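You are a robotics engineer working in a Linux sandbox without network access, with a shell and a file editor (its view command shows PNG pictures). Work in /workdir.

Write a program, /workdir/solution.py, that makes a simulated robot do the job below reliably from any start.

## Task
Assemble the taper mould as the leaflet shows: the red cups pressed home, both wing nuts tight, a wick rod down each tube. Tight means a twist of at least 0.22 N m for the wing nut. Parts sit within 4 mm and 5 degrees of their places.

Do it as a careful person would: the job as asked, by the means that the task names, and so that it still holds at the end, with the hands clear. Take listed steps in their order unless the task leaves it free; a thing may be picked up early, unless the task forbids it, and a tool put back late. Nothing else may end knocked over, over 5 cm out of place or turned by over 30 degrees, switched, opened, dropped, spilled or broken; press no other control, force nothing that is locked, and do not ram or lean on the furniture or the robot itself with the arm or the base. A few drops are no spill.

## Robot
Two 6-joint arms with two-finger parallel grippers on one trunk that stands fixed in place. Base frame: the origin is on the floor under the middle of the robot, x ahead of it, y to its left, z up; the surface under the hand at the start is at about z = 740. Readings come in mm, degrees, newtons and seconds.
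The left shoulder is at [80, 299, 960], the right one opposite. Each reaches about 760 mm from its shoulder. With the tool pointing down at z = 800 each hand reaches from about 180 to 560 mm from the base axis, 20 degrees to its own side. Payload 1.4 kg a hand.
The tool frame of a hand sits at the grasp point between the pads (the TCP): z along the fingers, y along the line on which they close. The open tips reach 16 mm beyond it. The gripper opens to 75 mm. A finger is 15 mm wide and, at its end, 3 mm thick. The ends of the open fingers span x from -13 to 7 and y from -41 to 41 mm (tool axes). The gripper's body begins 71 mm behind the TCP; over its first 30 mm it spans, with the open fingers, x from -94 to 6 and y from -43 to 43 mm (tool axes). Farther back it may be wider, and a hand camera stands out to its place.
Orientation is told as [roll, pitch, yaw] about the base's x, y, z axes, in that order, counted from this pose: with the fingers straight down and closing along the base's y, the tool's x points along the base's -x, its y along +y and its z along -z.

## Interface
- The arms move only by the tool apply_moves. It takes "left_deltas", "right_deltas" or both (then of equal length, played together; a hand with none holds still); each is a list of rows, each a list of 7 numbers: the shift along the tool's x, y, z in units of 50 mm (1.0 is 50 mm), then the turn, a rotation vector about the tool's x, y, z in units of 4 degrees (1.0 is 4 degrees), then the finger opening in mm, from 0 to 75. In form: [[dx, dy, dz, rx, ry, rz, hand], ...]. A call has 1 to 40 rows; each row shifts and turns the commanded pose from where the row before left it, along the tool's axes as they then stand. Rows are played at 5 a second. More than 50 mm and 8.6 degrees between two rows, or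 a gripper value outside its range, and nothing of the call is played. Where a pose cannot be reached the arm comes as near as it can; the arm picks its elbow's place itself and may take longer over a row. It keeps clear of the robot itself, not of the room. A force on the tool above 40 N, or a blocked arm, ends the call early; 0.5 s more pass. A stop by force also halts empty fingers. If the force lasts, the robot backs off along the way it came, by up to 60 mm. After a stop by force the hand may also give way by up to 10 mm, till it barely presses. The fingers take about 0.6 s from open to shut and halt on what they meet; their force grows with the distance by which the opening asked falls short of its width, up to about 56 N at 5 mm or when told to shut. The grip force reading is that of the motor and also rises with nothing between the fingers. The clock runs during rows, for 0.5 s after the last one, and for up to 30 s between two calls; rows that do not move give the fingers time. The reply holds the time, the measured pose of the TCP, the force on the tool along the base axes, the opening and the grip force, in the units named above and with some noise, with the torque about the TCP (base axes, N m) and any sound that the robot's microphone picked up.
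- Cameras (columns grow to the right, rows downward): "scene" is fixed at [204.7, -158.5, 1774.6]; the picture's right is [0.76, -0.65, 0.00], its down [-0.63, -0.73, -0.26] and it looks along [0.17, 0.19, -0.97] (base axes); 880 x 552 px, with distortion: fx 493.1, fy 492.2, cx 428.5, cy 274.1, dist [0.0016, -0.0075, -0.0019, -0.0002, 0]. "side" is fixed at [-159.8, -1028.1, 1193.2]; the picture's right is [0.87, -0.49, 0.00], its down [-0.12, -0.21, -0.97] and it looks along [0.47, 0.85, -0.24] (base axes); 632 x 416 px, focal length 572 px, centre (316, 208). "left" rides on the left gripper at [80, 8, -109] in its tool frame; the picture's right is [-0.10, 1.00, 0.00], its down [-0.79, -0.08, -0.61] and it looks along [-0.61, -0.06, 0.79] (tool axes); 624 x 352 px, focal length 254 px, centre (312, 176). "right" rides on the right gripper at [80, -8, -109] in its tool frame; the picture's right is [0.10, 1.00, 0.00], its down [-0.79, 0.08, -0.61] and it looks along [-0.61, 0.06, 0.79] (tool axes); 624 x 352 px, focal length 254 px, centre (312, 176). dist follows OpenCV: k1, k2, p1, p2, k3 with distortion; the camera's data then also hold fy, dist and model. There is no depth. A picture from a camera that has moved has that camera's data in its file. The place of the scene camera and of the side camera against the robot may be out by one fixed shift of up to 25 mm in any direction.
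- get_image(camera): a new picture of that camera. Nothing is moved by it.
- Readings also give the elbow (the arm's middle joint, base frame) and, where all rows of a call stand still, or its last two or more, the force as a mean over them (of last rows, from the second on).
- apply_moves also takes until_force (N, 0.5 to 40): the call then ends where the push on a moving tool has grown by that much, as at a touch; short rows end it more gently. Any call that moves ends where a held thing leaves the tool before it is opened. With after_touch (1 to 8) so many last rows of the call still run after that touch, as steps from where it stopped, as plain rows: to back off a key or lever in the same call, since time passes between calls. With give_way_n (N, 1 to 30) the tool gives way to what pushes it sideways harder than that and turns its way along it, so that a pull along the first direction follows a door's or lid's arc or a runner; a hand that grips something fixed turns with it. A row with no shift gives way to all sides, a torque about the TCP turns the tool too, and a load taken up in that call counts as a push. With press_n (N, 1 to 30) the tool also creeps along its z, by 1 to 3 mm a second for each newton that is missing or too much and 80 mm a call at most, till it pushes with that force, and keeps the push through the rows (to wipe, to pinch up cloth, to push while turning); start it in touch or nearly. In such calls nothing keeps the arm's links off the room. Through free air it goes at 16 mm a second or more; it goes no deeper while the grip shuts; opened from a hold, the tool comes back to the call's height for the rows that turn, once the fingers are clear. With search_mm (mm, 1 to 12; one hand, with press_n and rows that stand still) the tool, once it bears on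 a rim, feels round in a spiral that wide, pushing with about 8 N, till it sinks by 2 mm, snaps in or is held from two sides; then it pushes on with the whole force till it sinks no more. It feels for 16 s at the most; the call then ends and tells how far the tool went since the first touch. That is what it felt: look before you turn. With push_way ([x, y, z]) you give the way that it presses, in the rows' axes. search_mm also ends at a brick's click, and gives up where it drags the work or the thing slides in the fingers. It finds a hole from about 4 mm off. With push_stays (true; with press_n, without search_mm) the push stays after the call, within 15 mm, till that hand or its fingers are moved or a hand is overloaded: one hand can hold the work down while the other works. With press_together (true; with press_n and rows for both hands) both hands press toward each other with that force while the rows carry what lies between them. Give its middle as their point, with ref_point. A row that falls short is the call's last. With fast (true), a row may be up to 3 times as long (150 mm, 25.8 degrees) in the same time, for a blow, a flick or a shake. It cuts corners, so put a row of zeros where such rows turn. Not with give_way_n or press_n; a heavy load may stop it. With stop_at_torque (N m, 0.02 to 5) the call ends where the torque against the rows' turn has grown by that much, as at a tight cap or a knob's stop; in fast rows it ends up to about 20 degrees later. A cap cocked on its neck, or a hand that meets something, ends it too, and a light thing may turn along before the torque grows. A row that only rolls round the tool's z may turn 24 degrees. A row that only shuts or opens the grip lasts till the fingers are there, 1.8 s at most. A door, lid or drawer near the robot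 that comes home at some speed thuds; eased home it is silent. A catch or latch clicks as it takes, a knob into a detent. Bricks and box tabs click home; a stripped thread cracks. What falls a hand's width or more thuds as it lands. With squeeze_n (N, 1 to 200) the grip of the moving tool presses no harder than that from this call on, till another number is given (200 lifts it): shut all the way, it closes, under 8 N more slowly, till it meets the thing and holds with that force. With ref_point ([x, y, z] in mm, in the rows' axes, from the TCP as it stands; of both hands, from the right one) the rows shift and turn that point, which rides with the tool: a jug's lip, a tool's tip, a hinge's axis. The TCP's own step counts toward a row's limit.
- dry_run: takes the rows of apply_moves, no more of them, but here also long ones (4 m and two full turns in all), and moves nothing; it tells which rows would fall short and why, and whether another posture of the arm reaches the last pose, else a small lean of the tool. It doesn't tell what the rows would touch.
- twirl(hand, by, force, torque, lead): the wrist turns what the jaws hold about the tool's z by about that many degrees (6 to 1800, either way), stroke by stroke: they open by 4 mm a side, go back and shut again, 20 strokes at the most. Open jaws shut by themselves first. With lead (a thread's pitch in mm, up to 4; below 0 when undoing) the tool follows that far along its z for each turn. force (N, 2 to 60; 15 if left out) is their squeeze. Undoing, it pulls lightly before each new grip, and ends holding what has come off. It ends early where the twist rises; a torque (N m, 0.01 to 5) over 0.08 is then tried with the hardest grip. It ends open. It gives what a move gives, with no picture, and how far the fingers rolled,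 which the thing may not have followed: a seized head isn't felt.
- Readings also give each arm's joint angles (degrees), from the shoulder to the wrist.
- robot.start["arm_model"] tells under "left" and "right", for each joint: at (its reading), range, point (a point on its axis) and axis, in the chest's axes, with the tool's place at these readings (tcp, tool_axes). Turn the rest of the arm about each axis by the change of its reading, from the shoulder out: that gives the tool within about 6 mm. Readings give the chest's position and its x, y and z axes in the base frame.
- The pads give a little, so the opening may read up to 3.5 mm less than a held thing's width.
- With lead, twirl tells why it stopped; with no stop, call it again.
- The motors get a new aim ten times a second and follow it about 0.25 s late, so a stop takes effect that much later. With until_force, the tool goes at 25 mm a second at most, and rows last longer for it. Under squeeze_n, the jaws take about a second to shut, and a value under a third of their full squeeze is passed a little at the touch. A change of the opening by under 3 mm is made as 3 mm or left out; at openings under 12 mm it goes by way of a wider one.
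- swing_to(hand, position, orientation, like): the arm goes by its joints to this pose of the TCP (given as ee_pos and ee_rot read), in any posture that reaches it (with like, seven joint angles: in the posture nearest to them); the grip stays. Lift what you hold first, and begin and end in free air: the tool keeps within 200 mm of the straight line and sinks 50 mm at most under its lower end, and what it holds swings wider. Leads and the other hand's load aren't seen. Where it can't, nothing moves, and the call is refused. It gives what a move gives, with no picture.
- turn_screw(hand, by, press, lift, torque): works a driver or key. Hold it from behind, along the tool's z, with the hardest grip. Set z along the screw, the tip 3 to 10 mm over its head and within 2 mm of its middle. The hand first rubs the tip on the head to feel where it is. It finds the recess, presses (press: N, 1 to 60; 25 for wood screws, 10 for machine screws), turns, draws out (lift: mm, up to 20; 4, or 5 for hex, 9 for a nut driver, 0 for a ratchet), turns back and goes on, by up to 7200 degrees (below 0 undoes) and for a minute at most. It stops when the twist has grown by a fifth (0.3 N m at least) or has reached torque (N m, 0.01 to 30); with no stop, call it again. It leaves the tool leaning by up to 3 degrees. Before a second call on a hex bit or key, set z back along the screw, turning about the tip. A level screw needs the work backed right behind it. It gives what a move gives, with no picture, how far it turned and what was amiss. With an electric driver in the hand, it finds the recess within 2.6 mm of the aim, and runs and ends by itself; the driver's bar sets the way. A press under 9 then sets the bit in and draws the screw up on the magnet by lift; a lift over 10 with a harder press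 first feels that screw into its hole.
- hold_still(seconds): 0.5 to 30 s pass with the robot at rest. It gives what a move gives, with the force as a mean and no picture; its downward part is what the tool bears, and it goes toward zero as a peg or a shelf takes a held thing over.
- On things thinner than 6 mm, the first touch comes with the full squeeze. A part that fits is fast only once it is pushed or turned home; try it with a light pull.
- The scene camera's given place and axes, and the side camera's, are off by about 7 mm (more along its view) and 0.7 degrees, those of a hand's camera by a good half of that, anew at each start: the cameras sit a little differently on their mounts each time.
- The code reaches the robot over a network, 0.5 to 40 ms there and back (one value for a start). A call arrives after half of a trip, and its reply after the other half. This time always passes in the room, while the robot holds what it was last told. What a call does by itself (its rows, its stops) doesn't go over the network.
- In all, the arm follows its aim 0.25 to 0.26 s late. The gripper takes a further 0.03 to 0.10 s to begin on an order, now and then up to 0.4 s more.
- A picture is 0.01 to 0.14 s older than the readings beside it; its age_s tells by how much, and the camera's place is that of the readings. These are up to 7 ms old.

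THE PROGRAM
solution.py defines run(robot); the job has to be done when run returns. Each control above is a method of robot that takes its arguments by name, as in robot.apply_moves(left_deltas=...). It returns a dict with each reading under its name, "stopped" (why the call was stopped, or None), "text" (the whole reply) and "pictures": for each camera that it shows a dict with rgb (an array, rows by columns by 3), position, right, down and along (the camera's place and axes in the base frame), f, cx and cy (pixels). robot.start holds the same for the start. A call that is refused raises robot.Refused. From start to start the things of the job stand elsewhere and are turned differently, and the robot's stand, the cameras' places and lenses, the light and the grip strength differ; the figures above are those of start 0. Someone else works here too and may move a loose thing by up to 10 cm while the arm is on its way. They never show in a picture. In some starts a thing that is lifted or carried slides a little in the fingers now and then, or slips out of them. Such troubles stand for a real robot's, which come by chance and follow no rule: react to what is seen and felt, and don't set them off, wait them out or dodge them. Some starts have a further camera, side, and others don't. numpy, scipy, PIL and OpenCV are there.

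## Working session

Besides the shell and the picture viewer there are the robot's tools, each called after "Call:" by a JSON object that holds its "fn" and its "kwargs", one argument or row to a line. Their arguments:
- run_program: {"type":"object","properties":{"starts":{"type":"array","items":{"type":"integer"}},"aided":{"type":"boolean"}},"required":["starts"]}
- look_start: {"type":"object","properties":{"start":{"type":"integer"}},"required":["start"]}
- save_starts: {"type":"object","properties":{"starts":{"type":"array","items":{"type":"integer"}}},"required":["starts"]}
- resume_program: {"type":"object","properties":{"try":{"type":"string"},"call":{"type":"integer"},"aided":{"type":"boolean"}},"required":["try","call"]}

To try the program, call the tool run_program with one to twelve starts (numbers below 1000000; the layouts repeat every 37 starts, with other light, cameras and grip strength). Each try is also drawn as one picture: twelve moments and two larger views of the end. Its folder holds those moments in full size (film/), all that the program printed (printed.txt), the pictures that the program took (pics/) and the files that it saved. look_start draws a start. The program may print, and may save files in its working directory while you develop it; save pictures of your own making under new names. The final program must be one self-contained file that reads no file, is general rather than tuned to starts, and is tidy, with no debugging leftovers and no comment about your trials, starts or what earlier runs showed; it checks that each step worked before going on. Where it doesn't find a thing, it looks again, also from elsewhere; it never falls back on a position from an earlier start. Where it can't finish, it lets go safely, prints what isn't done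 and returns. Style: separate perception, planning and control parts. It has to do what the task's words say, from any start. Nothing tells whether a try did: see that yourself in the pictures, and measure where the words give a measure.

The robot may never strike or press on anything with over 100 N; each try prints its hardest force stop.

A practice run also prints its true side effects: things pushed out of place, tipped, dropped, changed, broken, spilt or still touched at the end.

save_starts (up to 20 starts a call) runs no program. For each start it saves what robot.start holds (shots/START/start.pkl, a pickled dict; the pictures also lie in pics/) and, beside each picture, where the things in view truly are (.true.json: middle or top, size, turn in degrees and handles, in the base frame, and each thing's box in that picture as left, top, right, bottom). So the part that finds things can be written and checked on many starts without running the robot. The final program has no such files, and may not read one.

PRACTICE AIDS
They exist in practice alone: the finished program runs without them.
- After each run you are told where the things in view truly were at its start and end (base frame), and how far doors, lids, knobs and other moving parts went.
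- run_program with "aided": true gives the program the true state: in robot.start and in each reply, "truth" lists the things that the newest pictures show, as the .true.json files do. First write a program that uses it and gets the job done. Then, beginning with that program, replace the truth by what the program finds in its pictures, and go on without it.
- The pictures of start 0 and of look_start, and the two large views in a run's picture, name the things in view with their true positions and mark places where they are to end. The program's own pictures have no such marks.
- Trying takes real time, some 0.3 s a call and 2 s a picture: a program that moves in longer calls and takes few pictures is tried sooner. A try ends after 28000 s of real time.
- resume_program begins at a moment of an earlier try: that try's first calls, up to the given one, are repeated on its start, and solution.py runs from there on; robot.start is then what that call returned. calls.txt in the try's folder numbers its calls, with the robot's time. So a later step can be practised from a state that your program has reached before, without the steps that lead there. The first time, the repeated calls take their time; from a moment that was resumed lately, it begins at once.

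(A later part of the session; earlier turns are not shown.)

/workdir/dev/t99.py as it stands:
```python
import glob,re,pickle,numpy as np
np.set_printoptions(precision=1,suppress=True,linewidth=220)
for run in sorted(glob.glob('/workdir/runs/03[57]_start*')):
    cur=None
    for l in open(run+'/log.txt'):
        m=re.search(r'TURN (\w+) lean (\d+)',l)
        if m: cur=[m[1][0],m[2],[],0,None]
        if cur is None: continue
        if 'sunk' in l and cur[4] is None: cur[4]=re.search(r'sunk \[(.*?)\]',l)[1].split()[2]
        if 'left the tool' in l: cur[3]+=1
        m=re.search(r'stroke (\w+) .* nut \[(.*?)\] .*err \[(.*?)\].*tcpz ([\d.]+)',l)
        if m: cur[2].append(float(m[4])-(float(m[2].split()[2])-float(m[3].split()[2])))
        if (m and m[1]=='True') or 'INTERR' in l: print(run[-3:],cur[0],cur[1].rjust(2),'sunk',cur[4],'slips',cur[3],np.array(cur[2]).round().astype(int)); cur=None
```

```bash
cd /workdir; cat dev/src/i_plans.py
```

```text
# ======================================================================================================
# Planning: grips and moves
# ======================================================================================================

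ENTRY = {CUP: 15.0, TUBE: 18.0, PLATE: 31.0, NUT: 16.0, ROD: 103.0}  # from where a part is lowered into its place
FINGER_ROOM, RELEASE_ROOM = 8.0, 5.0  # between each open finger and the part
ROOMS = ((FINGER_ROOM, 0.0), (FINGER_ROOM / 2, LAST_RESORT))  # for taking a part, with their costs
REGRIP_COST = 8.0
ROD_FALL = 6.0  # how far a rod may drop into its tube when it is let go
# For turning, a nut is held by its hub, with the tool tipped so that the wrist stays over the stud.
HUB_GRIP = pose(about(EY, -15 * DEG) @ FINGERS_DOWN, 1.5 * EZ) @ pose(position=(-1, 0, -13.5))
SWEEP, WING_ROOM = 95 * DEG, 52.0


@dataclass
class Grips:
    """Ways to hold a part: the tool's poses in the part's frame, and how poor each is."""

    tools: np.ndarray
    costs: np.ndarray

    def __getitem__(self, chosen):
        return Grips(self.tools[chosen], self.costs[chosen])


def make_grips(*families):
    """Each family: the turns about the part's z, x and y, the points taken and the pads' points, with costs."""
    tools, costs = [], []
    for spin, skew, tilt_range, points, pads in families:
        tilts = np.arange(*tilt_range, 7.5) * DEG
        turned = about(EZ, spin * DEG) @ about(EX, skew * DEG) @ about(EY, tilts) @ FINGERS_DOWN
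        for *point, point_cost in points:
            for x, z, pad_cost in pads:
                tools.append(pose(turned, point) @ pose(position=(-x, 0, -z)))
                costs += [point_cost + pad_cost + abs(skew) / 10] * len(turned)
    return Grips(np.concatenate(tools), np.array(costs))


ALL_ROUND = (-180, 180)
TIP_PADS = [(-1, 10, 0), (-0.5, 12, 0.6), (-7, 7.5, 0.3), (-6, 10, 1.0), (2.5, 12.5, 1.2)]
EDGE_PADS = [(4.3, 14.2, 2.5), (1, 13.8, 2), (-3.8, 12.4, 2)]  # for a flag that lies flat
PLATE_POINTS = [(x, 0, 0, (x / 75) ** 2) for x in range(-120, 121, 30)]
# With one finger in a hole, a hand that has to lean far over still gets a good hold of the plate, by the web beside it.
PLATE_WEB = 14.0
WEB_POINTS = [(x, side * (22 - PLATE_WEB / 2), 0, 1 + (x / 50) ** 2) for x in SOCKETS for side in (1, -1)]
# A plate that stands on a long edge is taken by its faces.
FACE_POINTS = {side * 90: [(x, -side * 17, 0, (x / 50) ** 2) for x in range(-104, 105, 52)] for side in (1, -1)}
GRIPS = {
    CUP: make_grips((0, 0, ALL_ROUND, [(0, 0, 5, 0), (0, 0, 9, 0.3)], [(-1, 10, 0.2), (-3, 6, 0), (-1, 12.5, 1.5)])),
    TUBE: make_grips((0, 0, ALL_ROUND, [(0, 0, 25, 0), (0, 0, 8, 0.5)], [(-1, 9, 0.6), (-3, 3, 0), (-1, 12, 1.8)])),
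    PLATE: make_grips(*[(0, skew, (-30, 31), PLATE_POINTS, [(-2, 7, 0.3), (-4, 1, 0)]) for skew in (0, 14, -14)],
                      (0, 0, (-30, 31), PLATE_POINTS, [(-1, 12, 1), (0, 13.3, 2)]),
                      *[(0, skew, (-30, 8), WEB_POINTS, [(-1.5, 8, 0), (-0.5, 10.5, 1)]) for skew in (26, -26)],
                      *[(0, skew, (-30, 8), WEB_POINTS, [(-1, 10.5, 2), (0, 12.5, 4)]) for skew in (0, 14, -14)],
                      *[(0, skew, (-30, 31), points, [(-1, 9, 0)]) for skew, points in FACE_POINTS.items()]),
    NUT: make_grips((0, 0, ALL_ROUND, [(0, 0, 0.5, 0)], TIP_PADS[:2]),
                    (90, 0, ALL_ROUND, [(0, 0, 8.1, 1)], [(-2, 7, 0)])),
    ROD: make_grips((0, 0, ALL_ROUND, [(0, 0, 3, 0)], [(-1, 9, 0)]),
                    (90, 0, ALL_ROUND, [(0, 0, 0, 1)], TIP_PADS[:3] + EDGE_PADS)),
}


def tool_attitudes(yaw, skew, tilt):
    """The tool's orientations for angles in degrees: its heading, then how it leans along its y and its x."""
    return about(EZ, yaw * DEG) @ about(EX, skew * DEG) @ about(EY, tilt * DEG) @ FINGERS_DOWN


def pinches(part, any_way):
    """Grips across a squat part or a rod's flag as it lies: along its x, or from any side."""
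    yaw, skew, tilt = (grid(range(0, 360, 15), (0, -12, 12, -24, 24), range(-48, 49, 12)) if any_way
                       else grid((0, 180), [0], range(-48, 49, 4)))
    rotations = tool_attitudes(yaw + yaw_of(part.frame) / DEG + 90, skew, tilt)
    points, closing = carry(part.frame, part.kind.body), rotations[..., 1]
    spans = closing @ points.T
    ends = np.stack([np.exp((sign * spans - (sign * spans).max(1, keepdims=True)) / 0.7) for sign in (1, -1)], 1)
    contacts = ends @ points / ends.sum(-1, keepdims=True)
    opposed = angle_between(contacts[:, 0] - contacts[:, 1], closing) < 28 * DEG
    contacts = np.where(opposed[:, None, None], contacts, points.mean(0) if part.kind is ROD else part.middle)
    lowest = np.take_along_axis(contacts, contacts[..., 2:].argmin(1)[:, None], 1)[:, 0]
    lowest += closing * ((spans.max(1) + spans.min(1)) / 2 - (lowest * closing).sum(1))[:, None]
    sideways = np.arange(-10, 11, 2.0)[:, None, None] * unit(np.cross(closing, EZ))
    tools = shifted(pose(rotations, lowest) @ pose(position=(2, 0, -7)), sideways)
    clearances = tip_clearance(tools, np.ptp(spans, axis=1) + 2 * FINGER_ROOM)
    tools = shifted(tools, np.maximum(1 - clearances, 0)[..., None] * EZ)
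    edges = faces(FINGER_PAD[:, ::2])
    margins = -(carry(invert(tools), contacts)[..., ::2] @ edges[:, :2].T + edges[:, 2]).max(-1).max(-1)
    best = (np.minimum(margins, 4) - 0.01 * norm(sideways)).argmax(0), np.arange(len(yaw))
    costs = 3.0 * ~opposed + abs(np.sin(yaw * DEG)) + np.maximum(2.5 - margins[best], 0) ** 2 / 2
    off_wire = (abs(closing @ axis_of(part.frame)) < 0.8) | (part.kind is not ROD)
    return Grips(invert(part.frame) @ tools[best], costs)[(margins[best] > -0.5) & off_wire]


def tip_clearance(tools, openings):
    """How high the fingertips stay over the ground as they open this wide."""
    sides = (np.asarray(openings)[..., None] / 2 + 3) * np.array([-1, -0.5, 0.5, 1])
    points = (carry(tools, FINGER_PAD)[..., None, :, :] + sides[..., None, None] * tools[..., None, None, :3, 1])
    return (points[..., 2] - ground(points)).min((-1, -2))


def widths(kind, tools):
    """How wide a part is between the fingers, for poses of the tool in its frame."""
    by_web = (kind is PLATE) & (abs(carry(tools, 10 * EZ)[..., 1]) > 9) & (abs(tools[..., 1, 1]) > 0.7)
    return np.where(by_web, PLATE_WEB, np.ptp(tools[..., :3, 1] @ kind.body.T, axis=-1))


def displaced(grip, meant, actual):
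    """The grip that results from another tool pose than was meant; the fingers centre the part and square it."""
    return grip @ nudged(np.eye(4), difference(invert(meant) @ actual, np.eye(4)) * (1, 0, 1, 0, 1, 0))


@dataclass
class Taking:
    """A plan to take a part, with the cost of all that follows from it."""

    cost: float = np.inf
    side: str = None
    part: Part = None
    tool: np.ndarray = None
    grip: np.ndarray = None  # the tool's pose in the part's frame once the fingers have shut
    room: float = FINGER_ROOM

    @property
    def opening(self):
        return widths(self.part.kind, invert(self.part.frame) @ self.tool) + 2 * self.room


@dataclass
class Putting:
    """A plan to put a held part into a place, or down somewhere; for good, or for a new grip."""

    cost: float = np.inf
    goal: np.ndarray = None
    place: int = None
    for_good: bool = False


@dataclass
class Turning:
    """A plan to turn a nut. The hand rolls round an axis that leans toward its shoulder as far as it has to."""

    cost: float = np.inf
    side: str = None
    azimuth: float = 0.0
    lean: float = 0.0

    @property
    def attitude(self):
        return about(EZ, self.azimuth) @ about(EY, -self.lean)

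    def tools(self, centre, rolls):
        return pose(self.attitude @ about(EZ, rolls), centre) @ HUB_GRIP

    def roll(self, tool):
        return yaw_of(self.attitude.T @ rot(tool @ invert(HUB_GRIP)))

    def first_roll(self, nut):
        """The roll farthest back at which the wings lie between the fingers."""
        return SWEEP - (SWEEP + self.azimuth - yaw_of(nut.frame)) % np.pi


def spins(kind, free=False):
    """The turns about a part's z that make no difference."""
    return pose(about(EZ, np.arange(0, 360, 15 if kind.round or free else 180) * DEG))


def lift_height(part):
    """How far a part has to be lifted straight up before it can be carried off."""
    if stands(part, ROD):
        return ENTRY[ROD] if abs(part.frame[1, 3]) < BASE[:, 1].max() else RACK[:, 2].max() - MAT_TOP + 7
    return 30.0


def cheapest(plans):
    return min(plans, key=lambda plan: plan.cost)


class Planner:
    """Chooses the arm, the grip and the way of each move."""

    def __init__(self, workspace, models):
        self.workspace, self.models = workspace, models
        self.used_rests = []  # those of the part that is being worked on; none is used twice

    def obstacles(self, but=None):
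        """All but one part, each with the room under it, since the hand comes from above.

        Once the guide plate is on, it and the tubes are as firm as a floor.
        """
        parts = [part for part in self.workspace.parts if part is not but]
        firm = [part for part in parts if part.place is not None and part.kind in (PLATE, TUBE)
                and self.workspace.mounted(PLATE)]
        room = [self.workspace.platform + np.sign(PLATFORM - PLATFORM.mean(0)) * 12] + (self.workspace.leaflet or [])
        loose = [column(piece) for part in parts if part not in firm for piece in part.pieces]
        return Obstacles(loose + FIXTURES + room, FLOORS + [column(part.pieces[0]) for part in firm])

    def rate(self, side, tools, openings, rise, obstacles, costs, keep=3, target=None):
        """For a table of tool poses, the cheapest of each column that can be reached from straight above.

        The hand has to be clear of the obstacles whether open or shut, and of the target while it is open.
        Gives the costs and the rows.
        """
        model, shape = self.models[side], tools.shape[:2]
        costs = np.where(slant(tools) < 62 * DEG, costs + np.zeros(shape), np.inf)
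        live = np.isfinite(costs)
        ends = np.stack(model.solve(shifted(tools[live], np.array([0, rise])[:, None, None] * EZ), 1)[:2])
        costs[live] += strain(ends[:, 0]) + strain(ends[:, 1]) / 2 + ends[0, 0, :, 5] ** 2 / 5
        openings = openings + np.zeros(shape)
        checked = ~np.isfinite(costs) | (openings > WIDE_OPEN)
        costs[checked] = np.inf
        for _ in range(4):
< truncated lines 244-282 >
...ge(len(grips.costs))]

    def fittings(self, side, kind, place, grips, obstacles):
        """The cost of putting a part into its place with each grip, and the part's poses for it."""
        goals = PLACES[kind][place] @ spins(kind, free=kind is NUT)
        tools = goals[:, None] @ grips.tools
        costs = (slant(tools) / (25 * DEG if kind in (CUP, NUT) else 35 * DEG)) ** 2
        costs += (norm(pos(grips.tools)[:, :2]) / 28) ** 2 * (kind is PLATE)
        costs[slant(tools) > (33 if kind is NUT else 53) * DEG] = np.inf
        openings = widths(kind, grips.tools) + 2 * RELEASE_ROOM
        tools = shifted(tools, ROD_FALL * (kind is ROD) * EZ)
        costs, rows = self.rate(side, tools, openings, max(ENTRY[kind], 25), obstacles, costs)
        return costs, goals[rows]

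    def spots(self, part):
        """Free places on the mat to put a part down at: some that both arms reach, and some handy for each."""
        x, y = grid(np.arange(-120, 141, 15.0), np.arange(-270, 281, 15.0))
        places = np.c_[x, y]
        boxes = bounds(self.workspace.pieces(part) + FIXTURES + [BASE] + RESTS)[..., :2]
        room = norm(np.maximum(boxes[:, 0] - places[:, None], places[:, None] - boxes[:, 1]).clip(0)).min(1)
        room = room - min(part.kind.radius, 25)
        costs = np.where(room > 8, 4 * np.maximum(1 - room / 45, 0) ** 2, np.inf)
        reaches = np.array([norm(places - pos(model.shoulder())[:2]) for model in self.models.values()])
        chosen = []
        for awkwardness in [reaches.max(0), abs(reaches[0] - 400), abs(reaches[1] - 400)] * 3:
            best = np.argmin(costs + awkwardness / 50)
            if np.isfinite(costs[best]):
                chosen.append(np.r_[places[best], MAT_TOP])
                costs[norm(places - places[best]) < 40] = np.inf
        return chosen

    def has_room(self, part, frames):
        balls = np.pad(carry(frames, part.kind.wires), ((0, 0), (0, 0), (0, 1)))
        return Obstacles(self.workspace.pieces(part) + FIXTURES, []).gaps(balls) > 8

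    def rests(self, part):
        """Groups of poses in which a part could wait for a new grip, the most useful first."""
        def free(frames):
            used = np.array(self.used_rests + [part.frame])[:, None]
            again = (norm(pos(frames) - pos(used)) < 20) & (angle_between(axis_of(frames), axis_of(used)) < 25 * DEG)
            return frames[self.has_room(part, frames) & ~again.any(0)]

        kind = part.kind
        if kind is ROD:
            yield [PLACES[ROD][place] for place in self.workspace.free_places(ROD)]
        spots = self.spots(part)
        for rotation in [swing(up, EZ) for up in kind.rests[:2]] * bool(spots):
            yaws = np.arange(12) * 150 if rotation[2, 2] < 0.99 else [0] if kind.round else (0, 90, 45, 135)
            frames = np.array([pose(about(EZ, yaw * DEG) @ rotation, spot) for spot in spots for yaw in yaws])
            frames = lowered(kind, shifted(frames, -rot(frames) @ kind.middle))
            yield free(frames[(ground(carry(frames, kind.wires)) == MAT_TOP).all(1)])

    def settings(self, side, kind, rest, grips, obstacles):
        """The cost of putting a part down with each grip so that it comes to a rest, and its poses for it.

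        A squat part may be let go tipped, and the plate on a long edge; they right themselves. A rod may wait in a
        tube turned in any way.
        """
        in_tube = stands(Part(kind, rest), ROD)
        turns = spins(kind, free=in_tube)
        frames, tips = (rest @ turns)[:, None], np.array([0, 10, 19, 26, 32, 37, 56, 63])[:, None, None] * DEG
        lies = kind in (TUBE, ROD) or (kind is CUP and axis_of(rest)[2] < 0.9)
        tips = tips[:1] if lies else tips if kind is PLATE else tips[:-2]
        tools = frames @ grips.tools
        tippings = unit(np.cross(axis_of(tools), -EZ)) * np.minimum(tips, slant(tools))[..., None]
        rotations = turn(tippings @ np.outer(rest[:3, 0], rest[:3, 0]) if kind is PLATE else tippings) @ rot(frames)
        positions = carry(rest, kind.middle) - rotations @ kind.middle
        positions[..., 2] = carry(rest, kind.vertices)[:, 2].min() - (rotations[..., 2, :] @ kind.vertices.T).min(-1)
        goals = pose(rotations, positions).reshape(-1, len(grips.costs), 4, 4)
        tools = goals @ grips.tools
        costs = np.repeat((tips[:, 0] / (17 * DEG)) ** 2, len(turns), 0) + (slant(tools) / (45 * DEG)) ** 2
        openings = widths(kind, grips.tools) + 2 * RELEASE_ROOM
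        falls = np.maximum(1 - tip_clearance(tools, openings), 0)
        goals = shifted(goals, falls[..., None] * EZ)
        tools = shifted(goals @ grips.tools, ROD_FALL * in_tube * EZ)
        costs = np.where((abs(tools[..., 2, 1]) < 0.6) & (falls < 8), costs + (falls / 2.5) ** 2, np.inf)
        costs, rows = self.rate(side, tools, openings, lift_height(Part(kind, rest)), obstacles, costs, keep=5)
        return costs, goals[rows, np.arange(len(rows))]

    def finishes(self, side, kind, grips, obstacles):
        """For each grip, the best way straight into a free place.

        Rods fill the tube farthest from the rack first. A tube that has drawn a cup out goes back to that socket.
        """
        parked = [place for place, part in self.workspace.mounted(kind).items()
                  if part.slack and (kind is ROD or part.doubts)]
        free = sorted(self.workspace.free_places(kind) + parked * (self.workspace.held is None))
        urgent = [place for place, cup in self.workspace.mounted(CUP).items() if cup.slack and place in free]
        options = [(*self.fittings(side, kind, place, grips, obstacles), place)
                   for place in (free[-1:] if kind is ROD else urgent or free)]
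        return [cheapest(Putting(costs[i], goals[i], place, True) for costs, goals, place in options)
                for i in range(len(grips.costs))]

    def prospect(self, part, obstacles, finish_costs):
        """The cost of going on with a part that waits somewhere, by the better arm."""
        pinched = part.kind is NUT and part.tilt > 30 * DEG
        grips = pinches(part, False) if pinched else GRIPS[part.kind]
        awry = slant(grips.tools) / DEG
        righting = np.where(awry < (86 if pinched else 76), 4 + (np.maximum(awry - 55, 0) / 12) ** 2, 2 * REGRIP_COST)
        righting += LAST_RESORT * (part.kind is ROD)
        return min((self.takings(side, part, grips, obstacles)[0]
                    + np.minimum(np.inf if pinched else finish_costs[side], REGRIP_COST + righting)).min()
                   for side in self.models)

    def detours(self, side, part, grips, obstacles, finish_costs):
        """For each grip, the best way to put a part down so that either arm can go on from there."""
        kind, best = part.kind, [Putting()] * len(grips.costs)
        for rests in self.rests(part):
            found = 0
            for rest in rests:
                costs, goals = self.settings(side, kind, rest, grips, obstacles)
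                if np.isfinite(costs).any():
                    waiting = Part(kind, rest)
                    prospect = min(self.prospect(waiting, obstacles, finish_costs), 2 * LAST_RESORT)
                    place = next((i for i, frame in enumerate(PLACES[kind]) if frame is rest), None)
                    best = [cheapest([old, Putting(REGRIP_COST + cost + prospect, goal, place)])
                            for old, cost, goal in zip(best, costs, goals)]
                    found += prospect < REGRIP_COST + (4 if axis_of(rest)[2] > 0.9 else 8)
                    if found > 2:
                        return best
            if found:
                break
        return best

    def finish_costs(self, kind, obstacles):
        """For each side and grip, the cost of getting a held part into its place; a rod may wait in a tube first."""
        costs, waits = {}, [PLACES[ROD][place] for place in self.workspace.free_places(ROD) if kind is ROD]
        for side in self.models:
            direct = [putting.cost for putting in self.finishes(side, kind, GRIPS[kind], obstacles)]
            later = [REGRIP_COST + 2 + self.settings(side, kind, wait, GRIPS[kind], obstacles)[0] for wait in waits]
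            costs[side] = np.min([direct] + later, 0)
        return costs

    def plan_taking(self, parts, sides=SIDES):
        """The best way to take one of these parts of a kind: for its place if that can be, else for a detour."""
        kind, obstacles = parts[0].kind, {part: self.obstacles(but=part) for part in parts}
        finish_costs, best = self.finish_costs(kind, obstacles[parts[0]]), Taking()
        for any_way in (False, True)[:1 if kind in (TUBE, PLATE) or stands(parts[0], ROD) else 2]:
            options = []
            for part in parts:
                grips = pinches(part, any_way) if any_way or (kind is NUT and part.tilt > 30 * DEG) else GRIPS[kind]
                options += [(side, part, grips, *self.takings(side, part, grips, obstacles[part]))
                            for side in sides if len(grips.costs)]
            for side, part, grips, costs, tools in options:
                if grips is GRIPS[kind]:
                    totals = costs + finish_costs[side]
                    i = totals.argmin()
                    best = cheapest([best, Taking(totals[i], side, part, tools[i], grips.tools[i])])
            for side, part, grips, costs, tools in sorted(options, key=lambda option: option[3].min()):
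                if best.cost > REGRIP_COST + costs.min() + 4:
                    chosen = np.argsort(costs)[:min(70, np.isfinite(costs).sum())]
                    detours = self.detours(side, part, grips[chosen], obstacles[part], finish_costs)
                    best = cheapest([best] + [Taking(costs[i] + detour.cost, side, part, tools[i], grips.tools[i])
                                              for i, detour in zip(chosen, detours)])
            if best.cost < LAST_RESORT:
                break
        return best

    def revised(self, plan, before):
        """A plan to take a part that seemed to have another pose before, made to fit the latest picture."""
        part = plan.part
        if part not in self.workspace.parts:
            raise Interrupted("the part isn't where it was")
        self.workspace.sharpen(part)
        change, ideal = difference(part.frame, before), part.frame @ invert(before) @ plan.tool
        tools = np.stack([ideal, pose(rot(plan.tool), pos(ideal))])[int(stands(part, ROD)):]
        rooms, penalties = np.array(ROOMS).T[..., None]
        costs, rows = self.rate(plan.side, np.stack([tools, tools]), plan.opening + 2 * (rooms - plan.room),
                                lift_height(part), self.obstacles(but=part), penalties)
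        slight = norm(change[:3]) < 2.5 and norm(change[3:]) < 8 * DEG
        worse = costs.min() > LAST_RESORT * (1 + plan.cost // LAST_RESORT)
        if norm(change[:3]) > 15 or norm(change[3:]) > 15 * DEG or (worse and not slight):
            raise Interrupted("the part lies otherwise than it seemed")
        chosen = 0 if costs[0] < costs[-1] + 0.5 else -1
        plan.tool, plan.room = tools[chosen], rooms[rows[chosen], 0]
        plan.grip = displaced(plan.grip, ideal, plan.tool)
        return plan

    def plan_turning(self, nut):
        obstacles, centre, plans = self.obstacles(but=nut), pos(PLACES[NUT][nut.place]) - 3 * EZ, []
        for side, model in self.models.items():
            x, y, _ = centre - pos(model.shoulder())
            for lean in np.arange(0, 17, 2) * DEG:
                plan = Turning(0.0, side, np.arctan2(y, x), lean)
                tools = plan.tools(centre, np.linspace(-SWEEP, SWEEP, 13))
                plan.cost = self.rate(side, tools[None], WING_ROOM, 15, obstacles, (lean / (8 * DEG)) ** 2)[0].max()
                plans.append(plan)
        return cheapest(plans)

    def viewpoint(self, point, poorness, screens, distances):
        """The side and the joints for a close look at a point; poorness rates the directions to the camera."""
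        *angles, distance = grid(range(0, 360, 15), (-25, 0, 25), range(-45, 46, 15), distances)
        rotations, obstacles, best = tool_attitudes(*angles), self.obstacles(), (2 * LAST_RESORT, None, None)
        for side in SIDES:
            seat = self.models[side].seat()
            tools = pose(rotations, point) @ pose(position=-carry(seat, distance[:, None] * (0, -0.1, 1)))
            eyes = pos(tools @ seat)
            costs = poorness(unit(eyes - point)) + 20 * screened(point, eyes, screens) + distance / 50
            costs += np.where(pos(tools)[:, 2] > point[2] + 30, (slant(tools) / (45 * DEG)) ** 2, np.inf)
            cost, row = self.rate(side, tools[:, None], WIDE_OPEN, 10, obstacles, costs[:, None], keep=20)
            best = min(best, (cost[0], side, self.models[side].solve(tools[row[0]])[0]), key=lambda entry: entry[0])
        return best[1:]

    def plan_pressing(self, part):
        """The most upright way to grip a part that sits in its place."""
        plans, grips = [], GRIPS[part.kind]
        for side in self.models:
            costs, tools = self.takings(side, part, grips, self.obstacles(but=part))
            costs += (slant(tools) / (15 * DEG)) ** 2
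            plans.append(Taking(costs.min(), side, part, tools[costs.argmin()], grips.tools[costs.argmin()]))
        return cheapest(plans)

    def plan_putting(self, side, part, grip, handicap=0.0):
        """The best way on with a part that is held with this pose of the tool in its frame.

        The handicap counts against putting it straight into its place.
        """
        grips, obstacles = Grips(grip[None], np.zeros(1)), self.obstacles(but=part)
        plans = self.finishes(side, part.kind, grips, obstacles)
        plans[0].cost += handicap
        if plans[0].cost > REGRIP_COST + 4:
            plans += self.detours(side, part, grips, obstacles, self.finish_costs(part.kind, obstacles))
        return cheapest(plans)

    def plan_riddance(self, side, part, grip):
        """The last resort for a held part: to be let go over a free spot, so that it falls and topples least."""
        kind, spots = part.kind, np.array(self.spots(part))
        rotations = tool_attitudes(*grid(range(0, 360, 15), (-25, 0, 25), range(-45, 46, 15)))[:, None] @ rot(grip).T
        goals = lowered(kind, pose(rotations, spots - rotations @ kind.middle).reshape(-1, 4, 4))
        opening = widths(kind, grip) + 2 * RELEASE_ROOM
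        goals = shifted(goals, np.maximum(3 - tip_clearance(goals @ grip, opening), 0)[:, None] * EZ)
        costs = ((carry(goals, kind.middle)[:, 2] - MAT_TOP) / 4 + unrest(kind, goals) / (30 * DEG)
                 + (slant(goals @ grip) / (45 * DEG)) ** 2 + LAST_RESORT * ~self.has_room(part, goals))
        cost, row = self.rate(side, (goals @ grip)[:, None], opening, 30, self.obstacles(but=part), costs[:, None], 60)
        return Putting(cost[0], goals[row[0] if np.isfinite(cost[0]) else costs.argmin()])
```

```bash
cd /workdir/dev; sed -i "s/03\[57\]_start/039_start/" t99.py; python3 t99.py; ls /workdir/runs | tail -14; cat /workdir/runs/040*/log.txt | cut -c1-260
```

```text
154 r  0 sunk 2.3 slips 0 [11  9 10  9 10 11  8  9 10  8 10  9 10]
154 l 10 sunk 3.1 slips 1 []
154 l 10 sunk 4.4 slips 0 [11  9 10 12 10 10 12  8 12 13 10 10 11]
155 l  0 sunk 2.6 slips 0 [11  9  9  9 10  9  9  9 10  9  8  9 10]
155 r  8 sunk -3.4 slips 0 [ 8  9 14 11 12 11 11 10 12 11 12 11 11]
159 r  0 sunk 0.9 slips 0 [ 9  9 10  9  9 10 10  9  9  9  9  9  9 10]
159 l  0 sunk 0.9 slips 0 [10 10  9  8  9 10  8 10  9  7  9  8 11]
160 r  0 sunk 0.9 slips 0 [ 9 12  9 10  9 11  9  9 10 10 11 11 10 10]
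160 l 10 sunk -1.4 slips 0 [ 8 13 12 13 10 12 11 12 11 14 10 10 12]
169 r  0 sunk 1.3 slips 0 [ 9  9  9 10  9 10  9 10 10 11 10  9 11]
169 l  0 sunk 0.3 slips 0 [10  9  9  8  9 10 10  9 10  8  9  8 10]
183 r  0 sunk 0.3 slips 0 [ 9  8 10 10  9 10  9 10  9  9 10  9 11]
183 l  0 sunk 3.5 slips 0 [10  9 10  9  9 10  9  8  9  9 10  9  6]
038_start179
038_start180
038_start181
038_start182
038_start183
039_start154
039_start155
039_start159
039_start160
039_start163
039_start168
039_start169
039_start183
040_start159
 440 1021   look0 r 73/76 s5 m[-0.4 -0.1 -0.4] cpu0.2 hf 79/150 s2 d[-0.2  0.1 -0.5 -0.   2.7 -0. ] held plate [  0.8  -1.9 857.8] tilt 0 err [ 0.8 -1.9 -1.2] ttilt 4 tyaw -90 n=00024
 441 1021 stuck tube [  0. -79. 826.] t0; tube [  0.  78. 826.] t0; tube [  0.  26. 826.] t0; tube [  0. -26. 826.] t0; guide [  0.   0. 859.] t4;
 441 1021     tcp [  0.8   0.3 869.8] sl 1 F [0.7 1.1 2.5] M [ 1 -2  5] w 43.9 g 42
 442 1024   pushed 8 tcp [ -0.6   1.9 869.7] sl 1 F [-0.5  0.2  0.6] M [-3  2  5] w 43.9 g 41
 443 1024   look1 r 73/77 s3 m[ 0.4 -0.1 -0.4] cpu0.2 hf 78/150 s2 d[-0.3  0.1 -0.5 -0.2  2.6 -0. ] held plate [ -0.4  -0.3 857.6] tilt 0 err [-0.4 -0.3 -0.4] ttilt 4 tyaw -90 n=00024
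 444 1024 pushed 8 tube [  0. -79. 826.] t0; tube [  0.  78. 826.] t0; tube [  0.  26. 826.] t0; tube [  0. -26. 826.] t0; guide [  0.   0. 858.] t4;
 444 1024     tcp [ -0.5   1.9 869.7] sl 1 F [-0.5  0.2  0.6] M [-3  2  5] w 43.9 g 41
 445 1026   pushed 14 tcp [  0.1   0.6 869.2] sl 1 F [-1.8 -0.2  2.6] M [-1 -1  2] w 43.9 g 41
 446 1026   look2 r 72/77 s0 m[ 0.  -0.  -0.1] cpu0.2 hf 71/149 s2 d[-0.3  0.1 -0.6 -0.1  2.5 -0.1] held plate [  0.2  -1.7 857.2] tilt 0 err [ 0.2 -1.7 -0.8] ttilt 4 tyaw -90 n=00024
 447 1026 pushed 14 tube [  0. -79. 826.] t0; tube [  0.  78. 826.] t0; tube [  0.  26. 826.] t0; tube [  0. -26. 826.] t0; guide [  0.   0. 858.] t4;
 447 1026     tcp [  0.1   0.6 869.2] sl 1 F [-1.8 -0.2  2.6] M [-1 -1  2] w 43.9 g 41
 450 1029   look3 r 67/73 s3 m[-0.4 -0.  -0.2] cpu0.8 hf 101/151 s15 d[-0. -0. -0.  0.  0.  0.] held plate [  0.8  -2.9 849. ] tilt 1 err [ 0.8 -2.9 -0. ] ttilt 0 tyaw -90 n=00024
 451 1029 opened tube [  0. -79. 826.] t0; tube [  0.  78. 826.] t0; tube [  0.  26. 826.] t0; tube [  0. -26. 826.] t0; guide [  0.   0. 849.] t0;
 451 1029     tcp [  1.5   0.6 869. ] sl 1 F [-0.5  0.4 -0.1] M [ 0 -1 -2] w 53.8 g 0
```

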